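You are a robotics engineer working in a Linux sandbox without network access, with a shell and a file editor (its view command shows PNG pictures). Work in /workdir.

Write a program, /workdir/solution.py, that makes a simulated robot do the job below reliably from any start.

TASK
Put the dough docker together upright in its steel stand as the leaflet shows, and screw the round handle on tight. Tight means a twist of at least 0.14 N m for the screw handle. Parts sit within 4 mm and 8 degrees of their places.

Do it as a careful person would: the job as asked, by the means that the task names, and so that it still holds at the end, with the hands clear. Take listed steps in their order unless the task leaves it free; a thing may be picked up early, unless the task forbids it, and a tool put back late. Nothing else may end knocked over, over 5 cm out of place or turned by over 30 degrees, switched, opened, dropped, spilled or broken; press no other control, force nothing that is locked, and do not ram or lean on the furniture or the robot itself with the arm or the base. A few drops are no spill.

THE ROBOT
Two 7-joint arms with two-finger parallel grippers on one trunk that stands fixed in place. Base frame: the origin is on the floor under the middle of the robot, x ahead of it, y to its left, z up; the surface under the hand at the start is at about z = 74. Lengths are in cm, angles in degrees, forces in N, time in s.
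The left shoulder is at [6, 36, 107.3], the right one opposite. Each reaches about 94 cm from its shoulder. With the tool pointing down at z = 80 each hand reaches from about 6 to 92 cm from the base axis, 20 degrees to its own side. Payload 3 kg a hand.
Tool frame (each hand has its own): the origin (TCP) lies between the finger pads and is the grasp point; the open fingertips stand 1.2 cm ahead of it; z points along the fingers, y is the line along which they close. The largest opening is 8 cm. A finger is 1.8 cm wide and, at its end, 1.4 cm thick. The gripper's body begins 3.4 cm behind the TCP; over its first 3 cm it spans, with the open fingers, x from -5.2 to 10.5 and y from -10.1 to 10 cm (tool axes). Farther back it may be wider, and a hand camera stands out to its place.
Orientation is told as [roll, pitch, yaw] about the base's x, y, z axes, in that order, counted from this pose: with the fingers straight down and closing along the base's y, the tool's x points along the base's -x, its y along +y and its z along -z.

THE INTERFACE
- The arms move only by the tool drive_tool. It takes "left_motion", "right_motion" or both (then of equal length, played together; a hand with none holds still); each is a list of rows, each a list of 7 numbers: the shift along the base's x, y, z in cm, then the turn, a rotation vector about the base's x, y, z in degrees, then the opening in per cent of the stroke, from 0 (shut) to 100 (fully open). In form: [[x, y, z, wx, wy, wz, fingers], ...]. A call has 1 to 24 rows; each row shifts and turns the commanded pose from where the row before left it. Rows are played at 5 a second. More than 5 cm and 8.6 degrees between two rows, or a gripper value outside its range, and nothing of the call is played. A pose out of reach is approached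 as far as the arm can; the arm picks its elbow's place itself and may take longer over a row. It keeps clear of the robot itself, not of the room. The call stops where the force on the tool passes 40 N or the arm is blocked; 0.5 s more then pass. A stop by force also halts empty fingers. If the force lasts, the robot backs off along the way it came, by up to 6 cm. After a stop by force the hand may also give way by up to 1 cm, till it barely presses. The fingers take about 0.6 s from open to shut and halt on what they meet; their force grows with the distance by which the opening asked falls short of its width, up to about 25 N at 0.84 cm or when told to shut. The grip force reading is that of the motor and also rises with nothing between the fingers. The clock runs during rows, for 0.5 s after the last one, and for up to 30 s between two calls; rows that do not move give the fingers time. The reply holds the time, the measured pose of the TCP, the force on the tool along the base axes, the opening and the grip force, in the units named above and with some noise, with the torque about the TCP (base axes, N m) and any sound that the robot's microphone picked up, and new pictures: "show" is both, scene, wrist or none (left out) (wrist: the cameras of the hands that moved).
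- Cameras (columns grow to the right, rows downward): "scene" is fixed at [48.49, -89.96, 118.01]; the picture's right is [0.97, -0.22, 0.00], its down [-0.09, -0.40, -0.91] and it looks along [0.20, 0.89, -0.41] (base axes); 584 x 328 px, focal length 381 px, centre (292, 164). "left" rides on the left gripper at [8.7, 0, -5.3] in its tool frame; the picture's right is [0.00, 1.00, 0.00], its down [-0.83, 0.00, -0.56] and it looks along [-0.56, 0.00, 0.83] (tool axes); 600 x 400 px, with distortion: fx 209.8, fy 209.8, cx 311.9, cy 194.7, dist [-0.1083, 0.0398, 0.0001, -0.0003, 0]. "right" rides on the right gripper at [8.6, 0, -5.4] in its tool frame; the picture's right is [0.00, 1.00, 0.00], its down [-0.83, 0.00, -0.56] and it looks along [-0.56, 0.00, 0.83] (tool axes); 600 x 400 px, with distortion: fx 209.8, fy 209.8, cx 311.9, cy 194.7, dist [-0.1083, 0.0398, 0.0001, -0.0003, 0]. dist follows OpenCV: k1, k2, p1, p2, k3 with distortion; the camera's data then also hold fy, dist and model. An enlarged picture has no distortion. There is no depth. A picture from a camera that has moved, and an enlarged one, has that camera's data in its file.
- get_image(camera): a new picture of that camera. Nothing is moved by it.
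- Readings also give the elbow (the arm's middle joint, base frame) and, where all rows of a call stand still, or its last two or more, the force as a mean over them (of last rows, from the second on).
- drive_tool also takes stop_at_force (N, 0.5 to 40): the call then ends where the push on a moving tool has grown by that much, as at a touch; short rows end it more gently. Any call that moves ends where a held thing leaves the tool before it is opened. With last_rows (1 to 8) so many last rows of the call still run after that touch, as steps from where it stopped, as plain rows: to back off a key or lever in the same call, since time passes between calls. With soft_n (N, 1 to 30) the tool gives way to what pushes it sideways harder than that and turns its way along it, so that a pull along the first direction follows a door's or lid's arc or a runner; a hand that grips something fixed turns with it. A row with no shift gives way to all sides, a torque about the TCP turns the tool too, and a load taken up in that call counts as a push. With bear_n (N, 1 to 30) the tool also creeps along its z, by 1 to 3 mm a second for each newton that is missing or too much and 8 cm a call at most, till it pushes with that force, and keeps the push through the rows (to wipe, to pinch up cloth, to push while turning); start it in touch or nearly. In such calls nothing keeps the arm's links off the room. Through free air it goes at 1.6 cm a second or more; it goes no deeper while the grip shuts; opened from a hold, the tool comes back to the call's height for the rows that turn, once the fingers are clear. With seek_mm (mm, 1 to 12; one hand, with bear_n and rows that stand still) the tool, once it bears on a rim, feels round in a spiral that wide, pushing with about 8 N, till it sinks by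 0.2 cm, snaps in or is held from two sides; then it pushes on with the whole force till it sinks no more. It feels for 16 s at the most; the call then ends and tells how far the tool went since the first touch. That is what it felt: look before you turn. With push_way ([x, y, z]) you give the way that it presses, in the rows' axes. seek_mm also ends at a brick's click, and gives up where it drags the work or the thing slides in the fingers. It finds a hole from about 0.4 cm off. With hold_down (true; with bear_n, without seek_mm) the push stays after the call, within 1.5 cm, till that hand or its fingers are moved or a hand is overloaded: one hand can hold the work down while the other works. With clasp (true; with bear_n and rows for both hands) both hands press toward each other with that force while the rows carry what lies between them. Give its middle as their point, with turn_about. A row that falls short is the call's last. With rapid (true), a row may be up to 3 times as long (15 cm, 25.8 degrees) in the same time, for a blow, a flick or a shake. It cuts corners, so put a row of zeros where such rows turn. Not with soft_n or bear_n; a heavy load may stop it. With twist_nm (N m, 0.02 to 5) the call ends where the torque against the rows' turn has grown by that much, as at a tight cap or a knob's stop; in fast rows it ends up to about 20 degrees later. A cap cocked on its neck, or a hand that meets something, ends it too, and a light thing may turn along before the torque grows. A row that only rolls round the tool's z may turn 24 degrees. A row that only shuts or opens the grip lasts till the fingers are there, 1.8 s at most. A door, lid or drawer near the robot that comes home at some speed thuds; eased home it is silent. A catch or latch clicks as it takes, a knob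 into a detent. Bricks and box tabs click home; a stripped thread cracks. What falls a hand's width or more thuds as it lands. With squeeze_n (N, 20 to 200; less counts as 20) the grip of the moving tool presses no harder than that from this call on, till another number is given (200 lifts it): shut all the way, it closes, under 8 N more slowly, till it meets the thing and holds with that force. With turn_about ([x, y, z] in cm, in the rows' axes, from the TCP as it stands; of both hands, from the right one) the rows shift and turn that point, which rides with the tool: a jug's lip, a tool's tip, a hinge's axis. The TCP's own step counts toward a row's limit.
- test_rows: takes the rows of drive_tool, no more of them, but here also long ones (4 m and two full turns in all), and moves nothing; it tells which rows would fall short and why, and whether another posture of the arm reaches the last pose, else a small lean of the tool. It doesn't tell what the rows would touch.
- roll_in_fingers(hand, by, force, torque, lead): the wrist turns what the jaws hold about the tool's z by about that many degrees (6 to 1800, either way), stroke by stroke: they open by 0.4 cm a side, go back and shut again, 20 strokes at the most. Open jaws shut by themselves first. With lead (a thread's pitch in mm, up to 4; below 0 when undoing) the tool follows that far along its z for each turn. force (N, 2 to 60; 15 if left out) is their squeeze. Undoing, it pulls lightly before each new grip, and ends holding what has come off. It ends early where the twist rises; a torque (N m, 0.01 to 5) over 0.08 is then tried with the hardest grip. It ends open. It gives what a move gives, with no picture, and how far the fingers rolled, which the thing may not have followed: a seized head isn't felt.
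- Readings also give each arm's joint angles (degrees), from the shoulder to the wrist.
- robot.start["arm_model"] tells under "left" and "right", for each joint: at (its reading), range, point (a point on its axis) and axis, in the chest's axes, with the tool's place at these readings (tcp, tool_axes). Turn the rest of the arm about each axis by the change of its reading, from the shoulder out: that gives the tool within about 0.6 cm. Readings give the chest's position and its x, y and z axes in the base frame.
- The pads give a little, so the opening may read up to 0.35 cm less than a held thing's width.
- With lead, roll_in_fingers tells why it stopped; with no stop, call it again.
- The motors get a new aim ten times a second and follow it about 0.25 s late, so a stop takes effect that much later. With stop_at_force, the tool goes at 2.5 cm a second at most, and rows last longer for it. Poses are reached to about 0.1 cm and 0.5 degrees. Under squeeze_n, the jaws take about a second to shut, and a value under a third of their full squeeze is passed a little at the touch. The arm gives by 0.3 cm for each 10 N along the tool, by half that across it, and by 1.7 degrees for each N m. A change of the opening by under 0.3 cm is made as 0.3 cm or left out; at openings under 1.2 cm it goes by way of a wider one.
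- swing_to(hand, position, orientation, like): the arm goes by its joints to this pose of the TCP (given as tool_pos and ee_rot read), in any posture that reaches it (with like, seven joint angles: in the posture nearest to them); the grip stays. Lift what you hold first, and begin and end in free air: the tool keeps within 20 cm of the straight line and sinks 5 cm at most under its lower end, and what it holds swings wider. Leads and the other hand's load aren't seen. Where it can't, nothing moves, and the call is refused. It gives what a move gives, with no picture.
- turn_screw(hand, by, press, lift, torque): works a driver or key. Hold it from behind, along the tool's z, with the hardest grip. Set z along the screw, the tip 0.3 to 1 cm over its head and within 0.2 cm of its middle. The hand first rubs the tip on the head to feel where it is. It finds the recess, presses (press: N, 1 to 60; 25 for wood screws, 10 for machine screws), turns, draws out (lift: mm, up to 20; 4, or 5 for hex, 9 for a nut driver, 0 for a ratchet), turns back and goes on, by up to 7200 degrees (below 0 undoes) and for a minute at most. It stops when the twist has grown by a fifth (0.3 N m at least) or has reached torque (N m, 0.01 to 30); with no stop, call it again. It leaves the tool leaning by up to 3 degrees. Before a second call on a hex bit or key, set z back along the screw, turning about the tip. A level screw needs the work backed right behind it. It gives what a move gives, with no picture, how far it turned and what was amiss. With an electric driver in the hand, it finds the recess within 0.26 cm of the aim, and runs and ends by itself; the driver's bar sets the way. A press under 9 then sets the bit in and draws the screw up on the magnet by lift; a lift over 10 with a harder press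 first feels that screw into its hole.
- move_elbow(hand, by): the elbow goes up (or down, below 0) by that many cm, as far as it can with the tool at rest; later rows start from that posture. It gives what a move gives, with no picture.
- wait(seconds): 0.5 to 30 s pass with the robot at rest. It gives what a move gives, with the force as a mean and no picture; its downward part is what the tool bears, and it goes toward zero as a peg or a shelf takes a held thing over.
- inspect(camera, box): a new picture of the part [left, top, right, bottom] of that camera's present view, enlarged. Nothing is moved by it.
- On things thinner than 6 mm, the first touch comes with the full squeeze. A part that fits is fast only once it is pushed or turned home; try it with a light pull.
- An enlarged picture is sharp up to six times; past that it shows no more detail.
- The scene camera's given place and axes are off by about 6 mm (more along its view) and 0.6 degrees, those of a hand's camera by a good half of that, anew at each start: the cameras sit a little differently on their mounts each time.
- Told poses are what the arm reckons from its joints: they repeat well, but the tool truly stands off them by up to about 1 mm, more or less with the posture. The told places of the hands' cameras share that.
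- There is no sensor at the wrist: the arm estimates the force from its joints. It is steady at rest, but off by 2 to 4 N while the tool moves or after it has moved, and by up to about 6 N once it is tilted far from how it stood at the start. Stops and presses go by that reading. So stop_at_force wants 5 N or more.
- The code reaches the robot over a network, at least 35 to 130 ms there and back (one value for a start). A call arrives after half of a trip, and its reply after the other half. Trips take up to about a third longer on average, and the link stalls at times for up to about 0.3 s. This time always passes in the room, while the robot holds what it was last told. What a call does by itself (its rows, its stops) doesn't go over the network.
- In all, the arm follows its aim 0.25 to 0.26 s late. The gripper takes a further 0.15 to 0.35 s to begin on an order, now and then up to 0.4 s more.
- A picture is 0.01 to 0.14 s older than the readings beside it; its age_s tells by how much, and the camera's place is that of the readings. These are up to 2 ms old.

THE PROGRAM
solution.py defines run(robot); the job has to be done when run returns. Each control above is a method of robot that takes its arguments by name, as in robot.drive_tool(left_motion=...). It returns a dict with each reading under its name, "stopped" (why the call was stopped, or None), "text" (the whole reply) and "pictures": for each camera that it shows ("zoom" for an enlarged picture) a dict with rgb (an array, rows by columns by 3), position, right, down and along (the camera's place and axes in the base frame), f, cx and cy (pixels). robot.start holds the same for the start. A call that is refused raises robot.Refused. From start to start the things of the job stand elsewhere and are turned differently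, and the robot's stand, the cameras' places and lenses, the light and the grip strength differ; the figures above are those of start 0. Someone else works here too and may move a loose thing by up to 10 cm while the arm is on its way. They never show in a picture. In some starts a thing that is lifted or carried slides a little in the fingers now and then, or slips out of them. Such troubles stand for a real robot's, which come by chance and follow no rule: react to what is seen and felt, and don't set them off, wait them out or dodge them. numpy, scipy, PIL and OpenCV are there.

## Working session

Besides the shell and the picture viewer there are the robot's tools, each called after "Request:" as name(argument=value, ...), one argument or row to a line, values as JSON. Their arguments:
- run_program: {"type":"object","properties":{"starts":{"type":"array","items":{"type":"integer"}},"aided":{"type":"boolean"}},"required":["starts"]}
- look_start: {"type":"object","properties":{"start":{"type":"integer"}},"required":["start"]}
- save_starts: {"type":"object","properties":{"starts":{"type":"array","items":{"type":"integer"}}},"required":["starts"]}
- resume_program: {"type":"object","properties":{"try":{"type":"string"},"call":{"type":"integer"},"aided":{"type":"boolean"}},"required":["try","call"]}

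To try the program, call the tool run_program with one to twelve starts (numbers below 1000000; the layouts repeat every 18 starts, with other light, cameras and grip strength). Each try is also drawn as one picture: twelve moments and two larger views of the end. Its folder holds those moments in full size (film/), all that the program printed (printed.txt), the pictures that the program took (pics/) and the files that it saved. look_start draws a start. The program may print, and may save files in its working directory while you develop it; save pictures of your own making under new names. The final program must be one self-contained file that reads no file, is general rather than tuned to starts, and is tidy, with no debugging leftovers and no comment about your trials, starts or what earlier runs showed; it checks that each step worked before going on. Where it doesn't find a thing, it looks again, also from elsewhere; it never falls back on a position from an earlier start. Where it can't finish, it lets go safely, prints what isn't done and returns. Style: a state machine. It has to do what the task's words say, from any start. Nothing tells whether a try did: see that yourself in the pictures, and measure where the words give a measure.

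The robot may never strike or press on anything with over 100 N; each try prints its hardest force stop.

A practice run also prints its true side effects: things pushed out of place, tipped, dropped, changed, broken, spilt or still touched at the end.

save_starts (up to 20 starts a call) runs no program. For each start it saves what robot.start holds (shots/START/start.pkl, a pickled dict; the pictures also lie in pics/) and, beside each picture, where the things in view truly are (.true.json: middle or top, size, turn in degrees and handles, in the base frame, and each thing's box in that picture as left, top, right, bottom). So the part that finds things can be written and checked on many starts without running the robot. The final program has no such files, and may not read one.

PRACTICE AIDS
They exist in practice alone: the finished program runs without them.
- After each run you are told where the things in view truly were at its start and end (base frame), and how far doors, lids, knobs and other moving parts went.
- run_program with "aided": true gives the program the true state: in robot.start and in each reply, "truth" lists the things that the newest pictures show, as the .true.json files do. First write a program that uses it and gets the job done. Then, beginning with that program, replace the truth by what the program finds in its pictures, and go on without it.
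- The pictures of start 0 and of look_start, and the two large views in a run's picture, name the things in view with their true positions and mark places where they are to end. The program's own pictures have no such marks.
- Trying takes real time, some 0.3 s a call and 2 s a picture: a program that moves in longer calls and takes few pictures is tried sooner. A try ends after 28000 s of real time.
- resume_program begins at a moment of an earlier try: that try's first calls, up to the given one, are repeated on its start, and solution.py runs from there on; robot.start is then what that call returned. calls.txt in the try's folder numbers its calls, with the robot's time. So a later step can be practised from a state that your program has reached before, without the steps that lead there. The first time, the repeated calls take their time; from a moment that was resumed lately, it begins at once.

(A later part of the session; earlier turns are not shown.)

```bash
cd /workdir && wc -l dev/p*.py && cat dev/p0_base.py dev/p1_vision.py
```

```text
  121 dev/p0_base.py
  215 dev/p1_vision.py
  150 dev/p2_models.py
  268 dev/p3_arm.py
  305 dev/p4_scene.py
  169 dev/p5_find.py
  348 dev/p6_job.py
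 1576 total
"""Put the dough docker together in its stand and screw the handle on.

Lengths are in cm and angles in degrees. A "frame" is a 4x4 matrix; a "pose" is
[x, y, z, roll, pitch, yaw] of a tool, with the yaw counted on past a half turn.
"""
import collections
import contextlib
import itertools

import cv2
import numpy as np
from scipy import ndimage
from scipy.spatial.transform import Rotation

# ---------------------------------------------------------------- geometry

X, Y, Z = np.eye(3)
TOOL_DOWN = np.diag([-1.0, 1.0, -1.0])


def unit(v):
    return v / np.maximum(np.linalg.norm(v, axis=-1, keepdims=True), 1e-9)


def turn(vector):
    """Rotation matrix of a rotation vector."""
    return Rotation.from_rotvec(vector, degrees=True).as_matrix()


def turn_vector(matrix):
    return Rotation.from_matrix(matrix).as_rotvec(degrees=True)


def turn_onto(a, b):
    """The least rotation that takes direction a to direction b."""
    axis = np.cross(a, b)
    return turn(unit(axis if np.linalg.norm(axis) > 1e-9 else X) * angle(a, b))


def angle(a, b):
    return np.degrees(np.arccos(np.clip(unit(a) @ unit(b), -1, 1)))


def heading(v):
    return np.degrees(np.arctan2(v[..., 1], v[..., 0]))


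def wrap(a, period=360):
    return (a + period / 2) % period - period / 2


def apart(a, b):
    """Distance of two points as seen from above."""
    return np.linalg.norm(np.asarray(a)[..., :2] - np.asarray(b)[..., :2], axis=-1)


def frame(position=(0, 0, 0), rotation=np.eye(3)):
    """One frame, or many of many positions or rotations."""
    result = np.zeros(np.broadcast_shapes(np.shape(position)[:-1], np.shape(rotation)[:-2]) + (4, 4))
    result[..., :3, :3], result[..., :3, 3], result[..., 3, 3] = rotation, position, 1
    return result


def level(position, yaw=0.0):
    return frame(position, turn(np.multiply.outer(yaw, Z)))


def inverse(f):
    return frame(-f[:3, :3].T @ f[:3, 3], f[:3, :3].T)


def carry(f, points):
    """Points of frame f, told in the frame that f is told in."""
    return np.asarray(points) @ f[:3, :3].T + f[:3, 3]


def tool_axes(poses):
    return Rotation.from_euler("xyz", np.asarray(poses)[..., 3:], degrees=True).as_matrix() @ TOOL_DOWN


def frame_of(pose):
    return frame(pose[:3], tool_axes(pose))


def pose_of(f):
    turns = Rotation.from_matrix(f[..., :3, :3] @ TOOL_DOWN).as_euler("xyz", degrees=True)
    return np.concatenate([f[..., :3, 3], turns], axis=-1)


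def pose_near(f, other):
    """The pose of a frame, with the yaw that is nearest to another pose's."""
    pose = pose_of(f)
    pose[5] = other[5] + wrap(pose[5] - other[5])
    return pose


def shifted(pose, shift):
    return np.asarray(pose) + np.r_[shift, 0, 0, 0]


def trace(poses):
    """Closely spaced poses on the straight lines from each pose to the next."""
    return np.vstack([np.linspace(a, b, int(max(np.linalg.norm((b - a)[:3]) / 1.5, np.abs(b - a)[3:].max() / 6)) + 2)
                      for a, b in zip(poses, poses[1:])])


def circle(radius, z, count=48):
    a = np.arange(count) * 2 * np.pi / count
    return np.c_[radius * np.cos(a), radius * np.sin(a), np.full(count, z)]


def lathe(*profile, count=48):
    """Points on a round convex body with the given (radius, z) profile."""
    return np.vstack([circle(r, z, count) for r, z in profile])


def block(*values):
    """Every combination of the given values, one in each row."""
    return np.array(list(itertools.product(*values)), float)


# ---------------------------------------------------------------- pictures

WOOD = np.array([0.26, -0.41])  # log(R/G), log(B/G) of the table top in a neutral picture


def soft(value, width):
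    return np.clip(0.5 + value / (2 * width), 0, 1)


class View:
    """An undistorted picture and the frame of its camera."""

    def __init__(self, picture, tone=(*WOOD, 4.85)):
        rgb = np.ascontiguousarray(picture["rgb"])
        self.f, self.centre = picture["f"], np.array([picture["cx"], picture["cy"]])
        if picture.get("dist") is not None:
            lens = np.array([[self.f, 0, self.centre[0]], [0, self.f, self.centre[1]], [0, 0, 1]])
            rgb = cv2.undistort(rgb, lens, np.array(picture["dist"], float))
        axes = np.c_[picture["right"], picture["down"], picture["along"]]
        self.camera = frame(picture["position"], Rotation.from_matrix(axes).as_matrix())
        self.size = np.array(rgb.shape[1::-1])
        self.logs = np.log(cv2.GaussianBlur(rgb.astype(np.float32), (0, 0), 1.0 if self.f > 400 else 0.7) + 6)
        self.tone = tone  # the wood's two colour ratios and its log brightness in this camera
        self.hidden = np.zeros(rgb.shape[:2], np.uint8)
        self.maps = {}

    def seen_from(self, f):
        """The same view, with its camera told in frame f."""
        other = object.__new__(View)
        other.__dict__.update(self.__dict__, camera=inverse(f) @ self.camera)
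        return other

    def local(self, points):
        return (points - self.camera[:3, 3]) @ self.camera[:3, :3]

    def project(self, points):
        p = self.local(points)
        return p[..., :2] / np.maximum(p[..., 2:], 0.3) * self.f + self.centre

    def inside(self, pixels, margin=2):
        return np.all((pixels >= margin) & (pixels <= self.size - 1 - margin), axis=-1)

    def read(self, image, pixels):
        pixels = np.asarray(pixels, np.float32)
        flat = pixels.ndim == 2
        values = cv2.remap(image, pixels[None] if flat else pixels, None, cv2.INTER_LINEAR,
                           borderMode=cv2.BORDER_REPLICATE)
        return values[0] if flat else values

    def paint(self, bodies, mask=None):
        """Mask of convex bodies, each given by its points."""
        mask = np.zeros_like(self.hidden) if mask is None else mask
        for body in bodies:
            hull = cv2.convexHull(np.clip(self.project(body), -2e4, 2e4).astype(np.float32))
            cv2.fillConvexPoly(mask, np.round(hull * 8).astype(np.int32), 1, shift=3)
        return mask

    def colour(self, name):
        """How well each pixel shows the named colour, from 0 to 1."""
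        if name not in self.maps:
            red = self.logs[..., 0] - self.logs[..., 1] + WOOD[0] - self.tone[0]
            blue = self.logs[..., 2] - self.logs[..., 1] + WOOD[1] - self.tone[1]
            light = self.logs.mean(2) - self.tone[2]
            grey = np.minimum.reduce([soft(blue - 0.6 * red + 0.38, 0.1), soft(red + 0.2, 0.1),
                                      soft(0.13 - blue, 0.08), soft(0.3 - red, 0.08)])
            self.maps[name] = {
                "red": lambda: soft(red + 0.5 * blue - 0.33, 0.2),
                "blue": lambda: soft(blue - 0.4 * red - 0.22, 0.2),
                "green": lambda: np.minimum(soft(-0.15 - red, 0.15), soft(-0.1 - blue, 0.1)),
                "wood": lambda: np.minimum.reduce([soft(red - 0.1, 0.08), soft(0.55 - red, 0.1),
                                                   soft(-0.25 - blue, 0.08), soft(light + 0.8, 0.2)]),
                "grey": lambda: grey,
                "pale": lambda: np.minimum(grey, soft(light + 0.6, 0.2)),
                "black": lambda: np.minimum(grey, soft(-0.4 - light, 0.2)),
                "rough": lambda: soft(cv2.morphologyEx(light, cv2.MORPH_GRADIENT, np.ones((5, 5))) - 0.2, 0.1),
                "dark": lambda: soft(-0.75 - light, 0.6),
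                "any": lambda: np.zeros_like(light),
            }[name]().astype(np.float32)
        return self.maps[name]

    def layers(self, name):
        """The three log colours and the named colour's map, as one image."""
        if (name, "layers") not in self.maps:
            self.maps[name, "layers"] = np.dstack([self.logs, self.colour(name)])
        return self.maps[name, "layers"]


class Shape:
    """A thing's edges: the outline of its convex bodies, and lines on its faces.

    The plain bodies lack its colour. A line is given as its points, the normals of the face that it
    lies on, and whether the colour ends there.
    """

    def __init__(self, colour, bodies=(), lines=(), plain=()):
        self.colour, self.lines = colour, list(lines)
        self.bodies = list(bodies) + list(plain)
        self.coloured = [True] * len(bodies) + [False] * len(plain)

    def edges(self, place, view, count=160):
        """Points along the edges in view, their outward normals, and whether the colour ends there."""
        pieces = []
        for body, coloured in zip(self.bodies, self.coloured):
            hull = cv2.convexHull(view.project(carry(place, body)).astype(np.float32), returnPoints=False).ravel()
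            pieces.append((body[hull], body[np.roll(hull, -1)], np.tile((coloured, True), (len(hull), 1))))
        eye = carry(inverse(place), view.camera[:3, 3])
        for line, face, coloured in self.lines:
            k = np.flatnonzero((unit(eye - line) * face).sum(1)[:-1] > 0.12)
            pieces.append((line[k], line[k + 1], np.tile((coloured, False), (len(k), 1))))
        starts, ends, flags = (np.vstack(column) for column in zip(*pieces))
        if not len(starts):
            return starts, starts[:, :2], flags[:, 0]
        a, b = view.project(carry(place, starts)), view.project(carry(place, ends))
        lengths = np.minimum(np.linalg.norm(b - a, axis=1), 900)
        run = np.cumsum(lengths)
        marks = np.arange(1.0, run[-1], np.clip(run[-1] / count, 2, 12))
        k = np.searchsorted(run, marks)
        points = ends[k] - ((run[k] - marks) / lengths[k])[:, None] * (ends - starts)[k]
        normals = unit(b - a)[k, ::-1] * [1, -1]
        pixels = view.project(carry(place, points))
        keep = view.inside(pixels)
        if keep.any():
            keep &= view.read(view.hidden, pixels) == 0
            if len(self.bodies) > 1:
                whole = view.paint([carry(place, body) for body in self.bodies])
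                keep &= ~flags[k, 1] | (view.read(whole, np.round(pixels + 2.2 * normals)) == 0)
        return points[keep], normals[keep], flags[k, 0][keep]


def edge_strength(view, colour, pixels, normals, coloured, reach):
    """Offsets along each normal and how much an edge shows there, from 0 to 1."""
    step = max(1.0, reach / 16)
    offsets = np.arange(-reach - step, reach + step + 0.01, step)
    profile = view.read(view.layers(colour), pixels[:, None] + offsets[:, None] * normals[:, None])
    change = profile[:, 2:] - profile[:, :-2]
    contrast = np.linalg.norm(change[..., :3], axis=2)
    contrast = contrast / (contrast + 0.14)
    if colour == "any":
        return offsets[1:-1], contrast
    ending = np.clip(-change[..., 3], 0, None)
    share = (coloured * (0.55 - 0.4 * profile[:, -1, 3]))[:, None]
    return offsets[1:-1], (1 - share) * contrast + share * ending / (ending + 0.1)


def find_edges(view, colour, pixels, normals, coloured, reach):
    """For each pixel: how far along its normal the likeliest edge lies, and its strength."""
    offsets, strength = edge_strength(view, colour, pixels, normals, coloured, reach)
    rows = np.arange(len(pixels))
    peaks = np.zeros_like(strength)
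    peaks[:, 1:-1] = strength[:, 1:-1] * (strength[:, 1:-1] >= np.maximum(strength[:, :-2], strength[:, 2:]))
    best = np.clip(np.argmax(peaks * (1 - 0.45 * (offsets / reach) ** 2), axis=1), 1, len(offsets) - 2)
    left, top, right = (strength[rows, best + i] for i in (-1, 0, 1))
    between = np.clip(0.5 * (left - right) / np.minimum(left - 2 * top + right, -1e-6), -0.5, 0.5)
    return offsets[best] + between * (offsets[1] - offsets[0]), peaks[rows, best]


def best_shift(view, shape, place, reach):
    """The shift in the picture, up to reach pixels, that lays the shape best on edges."""
    points, normals, coloured = shape.edges(place, view)
    if len(points) < 10:
        return np.zeros(2)
    span = int(reach * 1.42) + 2
    offsets, strength = edge_strength(view, shape.colour, view.project(carry(place, points)), normals, coloured, span)
    line = np.arange(-reach, reach + 0.01, max(1.0, reach / 30))
    shifts = np.stack(np.meshgrid(line, line), -1).reshape(-1, 2)
    column = (shifts @ normals.T - offsets[0]) / (offsets[1] - offsets[0])
    votes = view.read(strength.astype(np.float32) ** 2,
                      np.dstack([column, np.broadcast_to(np.arange(len(points)), column.shape)])).mean(1)
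    return shifts[np.argmax(votes * (1 - 0.1 * (shifts ** 2).sum(1) / reach ** 2))]


def fit(sights, guess, spread, reaches=(16, 10, 6, 4, 3), search=0.0, slack=1.0):
    """Lay a thing on its edges in several views; gives its frame and the share of edge that is met.

    sights: (view, shape) pairs. spread: how far the guess may be off, as three shifts and three
    turns. search: how far to look for it first. slack: scales how far the views may disagree.
    """
    place = guess.copy()
    ranges = np.array([np.linalg.norm(view.local(place[:3, 3])) for view, _ in sights])
    scales = np.array([view.f for view, _ in sights]) / ranges
    shifts = np.array([best_shift(view, shape, place, min(search * scale, 110)) if search else np.zeros(2)
                       for (view, shape), scale in zip(sights, scales)])
    loose = np.repeat(slack * scales * (0.005 + 0.0025 * ranges), 2)
    prior = 1 / np.r_[spread, loose] ** 2
    met = [0.0]
    for reach in reaches:
        normal, gradient, met = np.diag(prior), np.zeros(len(prior)), []
        off = np.r_[place[:3, 3] - guess[:3, 3], turn_vector(place[:3, :3] @ guess[:3, :3].T), shifts.ravel()]
        for i, (view, shape) in enumerate(sights):
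            points, normals, coloured = shape.edges(place, view)
            if len(points) < 10:
                met.append(0.0)
                continue
            points = carry(place, points)
            pixels = view.project(points) + shifts[i]
            miss, strength = find_edges(view, shape.colour, pixels, normals, coloured, reach)
            local = view.local(points)
            pull = np.c_[normals, -(normals * local[:, :2]).sum(1) / local[:, 2]] * (view.f / local[:, 2:])
            pull = pull @ view.camera[:3, :3].T
            rows = np.zeros((len(points), len(prior)))
            rows[:, :3] = pull
            rows[:, 3:6] = np.radians(np.cross(points - place[:3, 3], pull))
            rows[:, 6 + 2 * i:8 + 2 * i] = normals
            trust = np.clip(strength / 0.3 - 1, 0, 1)
            weight = trust / (1 + (miss / (0.4 * reach)) ** 2) * 60 / len(points)
            normal += rows.T @ (rows * weight[:, None])
            gradient += rows.T @ (weight * miss)
            met.append(np.mean(trust * np.exp(-0.5 * (miss / 1.5) ** 2)))
        step = np.linalg.solve(normal, gradient - prior * off)
        place = frame(place[:3, 3] + step[:3], turn(step[3:6]) @ place[:3, :3])
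        shifts = shifts + step[6:].reshape(-1, 2)
    discord = np.max(np.abs(shifts.ravel()) / loose)
    return place, 0.5 * (np.mean(met) + np.min(met)) / (1 + (discord / 6) ** 4)
```

```bash
cd /workdir && cat dev/p2_models.py dev/p3_arm.py
```

```text
# ---------------------------------------------------------------- the things of the job


class Solid:
    """An upright prism on a rounded rectangle; with no half sides it is a cylinder."""

    def __init__(self, radius, low, high, half=(0, 0), at=(0, 0)):
        self.radius, self.low, self.high, self.half, self.at = radius, low, high, np.array(half), np.array(at)
        ring = circle(radius, 0, 48) @ turn(Z * 3.75)
        ring[:, :2] += np.sign(ring[:, :2]) * half + at
        self.points = np.vstack([ring + Z * low, ring + Z * high])

    def distance(self, points):
        side = np.linalg.norm(np.maximum(np.abs(points[..., :2] - self.at) - self.half, 0), axis=-1) - self.radius
        up = np.maximum(self.low - points[..., 2], points[..., 2] - self.high)
        return np.hypot(np.maximum(side, 0), np.maximum(up, 0)) + np.minimum(np.maximum(side, up), 0)

    def rim(self, side):
        """The edge of its top (1) or bottom (-1) face."""
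        return self.points[np.r_[0:48, 0] + 48 * (side > 0)], side * Z, False

    def rims(self):
        return [self.rim(1), self.rim(-1)]


class Kind:
    """A sort of thing: the room it takes, how it looks and, for a part, how it is held.

    A part's z runs up the axle. width lies between the jaws, grips are the places along z where it may
    be held, azimuths the ways round z, and it fits in its place at every multiple of period. A pad
    touches it at span to either side of the grip.
    """

    def __init__(self, name, solids, shape, width=0.0, grips=(0.0,), azimuths=np.arange(0, 360, 7.5), period=15, span=0.0):
        self.name, self.solids, self.shape = name, solids, shape
        self.width, self.grips, self.azimuths, self.period, self.span = width, grips, azimuths, period, span
        self.points = np.vstack([solid.points for solid in solids])
        self.low, self.high = self.points[:, 2].min(), self.points[:, 2].max()
        self.radius = apart(self.points, (0, 0)).max()
        self.mark = Z * (solids[-1].low + solids[-1].high) / 2  # the middle of what is seen best from afar

    def distance(self, points):
        return np.min([solid.distance(points) for solid in self.solids], axis=0)


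def ring_kind(name, colour, radius):
    body, bore = Solid(radius, -0.5, 0.5), Solid(0.54, -0.5, 0.5)
    return Kind(name, [body], Shape(colour, [body.points], body.rims() + bore.rims()), width=2 * radius)


def pin_wheel_kind():
    boss, hub, bore = Solid(1.09, -0.7, 0.7), Solid(1.8, -0.4, 0.4), Solid(0.53, -0.7, 0.7)
    pin = lathe((0.36, 1.6), (0.36, 2.075), (0.2, 2.67), (0.12, 2.75), count=12) @ turn(Y * 90).T
    shape = Shape("grey", [boss.points, hub.points] + [pin @ turn(Z * a).T for a in range(0, 360, 30)],
                  boss.rims() + hub.rims() + bore.rims())
    solids = [boss, Solid(2.2, -0.38, 0.38), Solid(2.75, -0.15, 0.15)]
    return Kind("pin wheel", solids, shape, width=5.4, azimuths=np.arange(15.0, 360, 30), period=30, span=0.6)


def handle_kind():
    """Its steel ferrule is at the lower end."""
    ferrule, bore = Solid(1.24, -3.5, -3.0), Solid(0.42, -3.5, -2.0)
    grip, cap = Solid(1.22, -3.0, 3.0), Solid(0.89, 3.0, 3.5)
    seam = grip.rim(-1)[0][::-1]
    shape = Shape("black", [np.vstack([grip.points, cap.points])],
                  [ferrule.rim(-1), bore.rim(-1), cap.rim(1), (seam, unit(seam * [1, 1, 0]), True)], [ferrule.points])
    return Kind("handle", [ferrule, cap, grip], shape, width=2.4, grips=(1.9, 0.0, -1.5, -2.5))


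def axle_kind():
    """Its frame lies at the tip of the thread."""
    solids = [Solid(0.4, -1.4, 0), Solid(0.5, -12, -1.4), Solid(1.3, -12.6, -12), Solid(0.3, -19.6, -12.6, half=(0.6, 0.9))]
    return Kind("axle", solids, axle_shape(-19.6), width=1.0, grips=(-3.0,), period=180)


def axle_shape(lowest):
    """The axle from its tip down to where it is hidden."""
    collar, thread = Solid(1.3, -12.6, -12), lathe((0.4, -1.4), (0.4, -0.1), (0.3, 0))
    rod = Solid(0.5, max(lowest, -12), -1.4).points
    if lowest > -12.1:
        return Shape("any", [thread, rod], [Solid(0.3, -1, 0).rim(1)])
    grip = np.vstack([Solid(radius, z, -12.6, half=(0.6, 0.9)).points for radius, z in ((0.3, lowest + 0.15), (0.15, lowest))])
    return Shape("black", [grip], [collar.rim(1)], plain=[collar.points, rod, thread])


def board_kind(name, length, pegs, extras=()):
    plate = Solid(1.3, 0, 1.2, half=(length / 2 - 1.3, 8.7))
    solids = [plate, *extras] + [Solid(0.4, 1.2, 2.0, at=peg) for peg in pegs]
    return Kind(name, solids, Shape("green", [solid.points for solid in (plate, *extras)], [plate.rim(1)]))


def stand_kind():
    disc, boss = Solid(7.0, 0, 2.0), Solid(2.6, 2.0, 5.2)
    return Kind("stand", [disc, boss], Shape("grey", [disc.points, boss.points], [disc.rim(1), boss.rim(1)]))


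def leaflet_kind():
    """Its frame lies in the middle of the sheet's foot, with x up the sheet."""
    sheet = Solid(0.1, -12, -0.25, half=(15.0, 20.9), at=(15.1, 0))
    return Kind("leaflet", [sheet], Shape("grey", [block((0.2, 30.25), (-21, 21), (0,))]))


def pads_shape(gap):
    """The edges of the two black finger pads, in the tool's frame."""
    seams = np.array([[[0.861, 0.945, 0.8], [0.871, 0.94, -0.45]], [[0.7, 0.8, -0.534], [-0.7, 0.8, -0.535]],
                      [[0.86, 0.1, 1.014], [0.86, 0.7, 1.029]], [[-0.84, 0.6, -0.517], [-0.84, 0.05, -0.503]]])
    seams = seams + Y * gap / 2
    return Shape("dark", lines=[(line, unit(X - Z), True) for line in (*seams, *(seams * [1, -1, 1])[:, ::-1])])


GUIDE, SPACER = ring_kind("guide wheel", "red", 2.6), ring_kind("spacer", "blue", 1.1)
PIN_WHEEL, HANDLE, AXLE = pin_wheel_kind(), handle_kind(), axle_kind()
STAND, LEAFLET = stand_kind(), leaflet_kind()
HOLDER = Solid(0.05, 1.2, 4.2, half=(1.85, 2.15), at=(7, 5.5))
AXLE_BOARD = board_kind("axle board", 23, [(0, -4), (0, 1.5), (0, 7), (-7.5, -4), (-7.5, 5.5)],
                        [HOLDER, Solid(1.7, 1.2, 2.8, at=(7, -3.5))])
PIN_BOARD = board_kind("pin wheel board", 21, [(4, -5), (4, 4), (-6, 4), (-6, -5)])
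SOCKET = Shape("any", lines=[Solid(2.57, 2, 5.2).rim(1), Solid(0.01, 1, 5.2, half=(0.94, 1.24)).rim(1)])
STANDING_AXLE = axle_shape(-15.4)
TABLE = 74.0
SOCKET_FLOOR = 1.0  # over the table
LEAFLET_LEAN = 61.1  # from the level
COLLAR_TOP, THREAD = -12.0, 1.4  # along the axle

# The leaflet's steps, from the stand up.
ORDER = [AXLE, GUIDE, PIN_WHEEL, SPACER, PIN_WHEEL, SPACER, PIN_WHEEL, SPACER, PIN_WHEEL, GUIDE, HANDLE]


class Thing:
    """A thing in the room, and the views in which it was measured."""

    def __init__(self, kind, place):
        self.kind, self.place, self.views = kind, place, []

    @property
    def middle(self):
        return carry(self.place, self.kind.mark)

    @property
    def points(self):
        return carry(self.place, self.kind.points)

    @property
    def bodies(self):
        return [carry(self.place, solid.points) for solid in self.kind.solids]

    def distance(self, points):
        return self.kind.distance(carry(inverse(self.place), points))


# ---------------------------------------------------------------- the arms

UPPER_ARM, FOREARM, WRIST_BACK, WRIST_SIDE = 32.66, 39.28, 20.7, 8.8
STROKE, PALM_BACK = 8.0, 3.4
HOME_JOINTS = [0, -30, 0, 156, 0, 54, 0]


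class Setback(Exception):
    """A step did not work; the message says what was seen or felt."""


def balls(points, radius):
    return np.c_[points, np.full(len(points), radius)]


def carry_balls(axes, origins, spheres):
    """Balls of one frame, laid out for each of many frames."""
    centres = spheres[:, :3] @ np.swapaxes(axes, -1, -2) + origins[:, None]
    return np.dstack([centres, np.broadcast_to(spheres[:, 3], centres.shape[:2])])


# The gripper's body, the camera and the last link as balls in the tool's frame, margins included.
PALM = np.vstack([balls(block((-0.8, 0.8), np.linspace(-9.1, 9.1, 13), (-4.4,)), 1.3),
                  balls(block((0,), np.linspace(-7.4, 7.4, 7), (-7.2,)), 3.5),
                  balls(block((-2.6, -4.2), (-0.9, 0.9), (-4.5, -6.6)), 1.6)])
CAMERA = np.vstack([balls([[9.1, 0, -6.1]], 2.6), balls([[4.5, 0, -9.5], [7.0, 0, -8.8]], 2.2)])
FLANGE = balls([[0, 0, -13], [0, 0, -18]], 5.2)


def finger_balls(width, gap):
    """Points of the room that the fingers sweep when they close from gap to width."""
    across = (-0.9, -0.3, 0.3, 0.9)
    parts = [block(across, np.linspace(width / 2, gap / 2 + 1.4, 6), (1.2,))]
    parts += [block(across, (width / 2, gap / 2 + 0.7, gap / 2 + out), (z,))
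              for z, out in ((0.3, 1.45), (-0.6, 1.55), (-1.5, 2.1), (-2.5, 2.6))]
    points = np.vstack(parts)
    return balls(np.vstack([points, points * [1, -1, 1]]), 0.0)


def hand_bodies(gap):
    """What the hand's own camera sees of the hand, as convex bodies in the tool's frame."""
    pad = block((-0.9, 0.9), (gap / 2, gap / 2 + 1.5), (-0.55, 1.2))
    shank = np.vstack([block((-0.9, 0.9), (gap / 2 + 0.1, gap / 2 + 1.55), (-0.5,)),
                       block((-1.1, 1.1), (gap / 2 + 0.1, gap / 2 + 2.7), (-2.4, -3.5))])
    return [pad, shank, pad * [1, -1, 1], shank * [1, -1, 1], block((-5.2, 2.3), (-10, 10), (-3.3, -6))]


def fit_pads(sights, along):
    """Where the finger pads seem to be for a camera that sits off its told place, most of all along its view."""
    spread, found = [0.4, 0.4, 0.4, 0.3, 0.3, 0.3], []
    for depth in np.arange(-1.8, 1.9, 0.3):
        seen, _ = fit(sights, frame(depth * along), spread, reaches=(16, 12, 8, 5), search=1.3, slack=3)
        for reaches in ((16, 10, 6), (6, 4, 3, 3)):
            seen, score = fit(sights, frame(seen[:3, 3]), spread, reaches, slack=0.05)
        found.append((seen, score))
    return max(found, key=lambda result: result[1])


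class Arm:
    """One arm with its gripper and its camera."""

    def __init__(self, robot, side):
        start, model = robot.start, robot.start["arm_model"][side]
        self.robot, self.side, self.readings = robot, side, dict(start)
        self.shoulder = carry(frame(start["chest position"], np.transpose(start["chest axes"])), model["point"][0])
        self.outward = np.sign(self.shoulder[1])
        self.sense = np.sign(np.dot(model["axis"][6], model["tool_axes"][2]))
        self.twists = np.sort(self.sense * np.array(model["range"][6]))
        self.knob = balls([[2.5, 5.5 * self.outward, -13], [5.0, 4.0 * self.outward, -13]], 4.2)
        self.lens = start["pictures"][side]
        self.aim = self.pose
        self.asked_gap = min(self.gap, STROKE)
        self.mount = inverse(self.tool) @ View(self.lens).camera
        self.correction = np.eye(4)
        self.tone = (*WOOD, 4.85)
        self.held = None  # the part in the fingers, placed in the tool's frame

    # ---- readings

    def call(self, control, **arguments):
        reply = getattr(self.robot, control)(**arguments)
        self.readings.update(reply)
        return reply

    def reading(self, name):
        return np.array(self.readings[f"{self.side}_{name}"], float)

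    @property
    def gap(self):
        return float(self.reading("finger_gap"))

    @property
    def pose(self):
        pose = np.r_[self.reading("tool_pos"), self.reading("ee_rot")]
        yaw = heading(pose[:3] - self.shoulder) - self.sense * self.reading("joint angles")[6]
        pose[5] = yaw + wrap(pose[5] - yaw)
        return pose

    @property
    def tool(self):
        return frame_of(self.pose)

    @property
    def home(self):
        return np.array([42, self.shoulder[1], 102, 0, 0, 0.0])

    # ---- what the arm can do

    def posture(self, poses):
        """The wrist's centre, the forearm's way back, the wrist's side and the stretch, with the elbow up."""
        along = tool_axes(poses)[..., 2]
        hub = poses[:, :3] - WRIST_BACK * along
        back = unit(unit(self.shoulder - hub) + 0.7 * Z)
        for _ in range(3):
            side = unit(back - (back * along).sum(1, keepdims=True) * along)
            wrist = hub + WRIST_SIDE * side
            stretch = np.linalg.norm(self.shoulder - wrist, axis=1)
            inward = unit(self.shoulder - wrist)
            upward = unit(Z - inward[:, 2:] * inward)
            rise = np.arccos(np.clip((stretch ** 2 + FOREARM ** 2 - UPPER_ARM ** 2) / (2 * stretch * FOREARM), -1, 1))
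            rise = rise[:, None] + np.radians(12.1)
            back = np.cos(rise) * inward + np.sin(rise) * upward
        return wrist, back, side, stretch

    def strain(self, poses, reach=70.8):
        """How hard each pose is on the joints: near 0 when easy, infinite beyond their reach."""
        axes = tool_axes(poses)
        wrist, back, side, stretch = self.posture(poses)
        bearing = heading(wrist - self.shoulder)
        twist = np.degrees(np.arctan2(-(side * axes[..., 1]).sum(1), (side * axes[..., 0]).sum(1)))
        twist = bearing - poses[:, 5] + wrap(twist - bearing + poses[:, 5])
        spare = np.minimum(twist - self.twists[0], self.twists[1] - twist)
        bend = np.degrees(np.arccos(np.clip(-(back * axes[..., 2]).sum(1), -1, 1)))
        unflipped = (np.cross(axes[..., 2], side) * np.cross(self.shoulder - wrist, Z)).sum(1) > 0.25 * stretch
        fits = ((stretch > 27) & (stretch < reach) & (spare > 10) & (bend > 22) & (bend < 150) & unflipped
                & (poses[:, 1] * self.outward > -20))
        cost = (np.clip(stretch - 66, 0, None) * 0.8 + np.clip(40 - spare, 0, None) * 0.05
                + np.clip(40 - bend, 0, None) * 0.1 + np.abs(twist) * 0.012)
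        return np.where(fits, cost, np.inf)

    def ways(self, a, b):
        """The straight way between two poses, and ways on which the hand is upright and drawn in at their middle."""
        middle = (a + b) / 2 * [1, 1, 1, 0, 0, 1]
        inward = unit((self.shoulder - middle[:3]) * [1, 1, 0])
        return [[a, b]] + [[a, shifted(middle, pull * inward), b] for pull in (0, 8, 16, 24)]

    def body(self, poses, fingers):
        """The hand and the forearm as balls, for each pose."""
        axes = tool_axes(poses)
        wrist, back, side, _ = self.posture(poses)
        hinge = np.cross(axes[..., 2], side)
        centres = [wrist + k * hinge for k in (-8.3, 0, 8.3)] + [wrist - WRIST_SIDE * side - 2 * axes[..., 2]]
        centres += [wrist + d * back + k * hinge for d in (8, 16, 24) for k in (-5, 5)]
        forearm = np.dstack([np.stack(centres, 1), np.full((len(poses), len(centres)), 6.6)])
        hand = np.vstack([fingers, PALM, CAMERA, FLANGE, self.knob])
        return np.hstack([carry_balls(axes, poses[:, :3], hand), forearm])

    def load(self):
        """The fingers as they stand and what they hold, as balls in the tool's frame."""
        fingers = finger_balls(self.gap, max(self.gap, self.asked_gap))
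        return fingers if self.held is None else np.vstack([fingers, balls(self.held.points[::4], 0.0)])

    # ---- moving

    def rows_to(self, start, goal, step):
        path = np.linspace(start, goal, 9)
        axes = tool_axes(path)
        swing = np.linalg.norm(turn_vector(axes[1:] @ np.swapaxes(axes[:-1], 1, 2)), axis=1).max() * 8
        count = int(np.ceil(max(np.linalg.norm(goal[:3] - start[:3]) / step, swing / 8.2, 1)))
        marks = np.r_[0:count, count - 0.3, count] / count if count > 1 else np.array([0.0, 1.0])
        path = start + marks[:, None] * (goal - start)
        axes = tool_axes(path)
        return np.c_[np.diff(path[:, :3], axis=0), turn_vector(axes[1:] @ np.swapaxes(axes[:-1], 1, 2)),
                     np.full(len(path) - 1, 100 * self.asked_gap / STROKE)]

    def drive(self, *route, step=4.5, **guard):
        """Go straight from pose to pose; False if something stopped the arm."""
        route = [self.aim] + [np.array(pose, float) for pose in route]
        rows = np.vstack([self.rows_to(a, b, step) for a, b in zip(route, route[1:])])
        for first in range(0, len(rows), 24):
            if self.call("drive_tool", **{f"{self.side}_motion": rows[first:first + 24].tolist()}, **guard)["stopped"]:
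                self.aim = self.pose
                break
        else:
            self.aim = route[-1]
        if self.held is not None and self.gap < self.held.kind.width - 0.6:
            name, self.held = self.held.kind.name, None
            raise Setback(f"the {name} slipped out of the fingers")
        return not self.readings["stopped"]

    def go(self, *route, within=0.6, step=4.5):
        """Go through free air, and correct what the joints leave undone at the end."""
        goal = np.array(route[-1], float)
        for _ in range(4):
            if not self.drive(*route, step=step):
                raise Setback(f"the {self.side} arm was stopped: {self.readings['stopped']}")
            miss = goal - self.pose
            if np.linalg.norm(miss[:3]) < within and np.abs(miss[3:]).max() < 0.3 + 5 * within:
                return
            self.aim, route = goal - miss, [goal]
        if np.linalg.norm(miss[:3]) > 1:
            self.aim = self.pose
            raise Setback(f"the {self.side} arm fell short of its pose")

    def raise_elbow(self):
        """Undo the elbow's sideways drift, which leads to the joints' ends and takes the forearm off its way."""
        if abs(self.reading("joint angles")[2]) < 10:
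            return
        if np.allclose(self.aim, self.home):
            self.call("swing_to", hand=self.side, position=self.home[:3].tolist(), orientation=[0, 0, 0], like=HOME_JOINTS)
        else:
            self.call("move_elbow", hand=self.side, by=30)

    def set_gap(self, gap):
        self.asked_gap = float(np.clip(gap, 0, STROKE))
        self.drive(self.aim)

    def release(self, gap=STROKE):
        self.held = None
        self.set_gap(gap)

    # ---- looking

    def pixels(self, local):
        """Where points of the camera's frame lie in its distorted picture."""
        k1, k2 = self.lens["dist"][:2]
        flat = local[..., :2] / np.maximum(local[..., 2:], 0.3)
        spread = np.minimum((flat ** 2).sum(-1, keepdims=True), 4)
        return flat * (1 + k1 * spread + k2 * spread ** 2) * self.lens["f"] + [self.lens["cx"], self.lens["cy"]]

    def picture(self, points=None, margin=1.0):
        """The whole picture, or an enlarged one of the given points and a margin round them."""
        if points is None:
            return self.call("get_image", camera=self.side)["pictures"][self.side]
        size = np.array(self.lens["rgb"].shape[1::-1], float)
        local = carry(inverse(self.tool @ self.mount @ self.correction), points)
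        pixels = np.clip(self.pixels(local), 0, size)
        low, high = pixels.min(0), pixels.max(0)
        pad = margin * self.lens["f"] / max(np.median(local[:, 2]), 3)
        half = np.clip(((high - low + 2 * pad) / size).max(), 0.17, 0.98) * size / 2
        middle = np.clip((low + high) / 2, half, size - half)
        box = np.round(np.r_[middle - half, middle + half]).astype(int).tolist()
        return self.call("inspect", camera=self.side, box=box)["pictures"]["zoom"]

    def look(self, points=None, margin=1.0, past_held=True):
        """A view with the camera's true place, in which the hand (and what it holds) is masked."""
        view = View(self.picture(points, margin), self.tone)
        view.camera = view.camera @ self.correction
        view.tool = self.tool
        bodies = hand_bodies(self.gap) + (self.held.bodies if self.held and past_held else [])
        view.hidden = cv2.dilate(view.paint([carry(view.tool, body) for body in bodies]), np.ones((9, 9), np.uint8))
        return view

    def calibrate(self):
        """Find how the camera truly sits from the finger pads, whose places are known; False if that fails."""
        sights = []
        for gap, sides in ((2.0, [(1, -1)]), (STROKE, [(1,), (-1,)])):
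            self.set_gap(gap)
            for side in sides:
                pads = np.vstack([hand_bodies(self.gap)[0] * [1, sign, 1] for sign in side])
                view = View(self.picture(carry(self.tool, pads), 0.8), self.tone)
                sights.append((view.seen_from(self.tool), pads_shape(self.gap)))
        seen, score = fit_pads(sights, self.mount[:3, 2])
        if score > 0.65:
            self.correction = inverse(self.mount) @ inverse(seen) @ self.mount
        return score > 0.65
```

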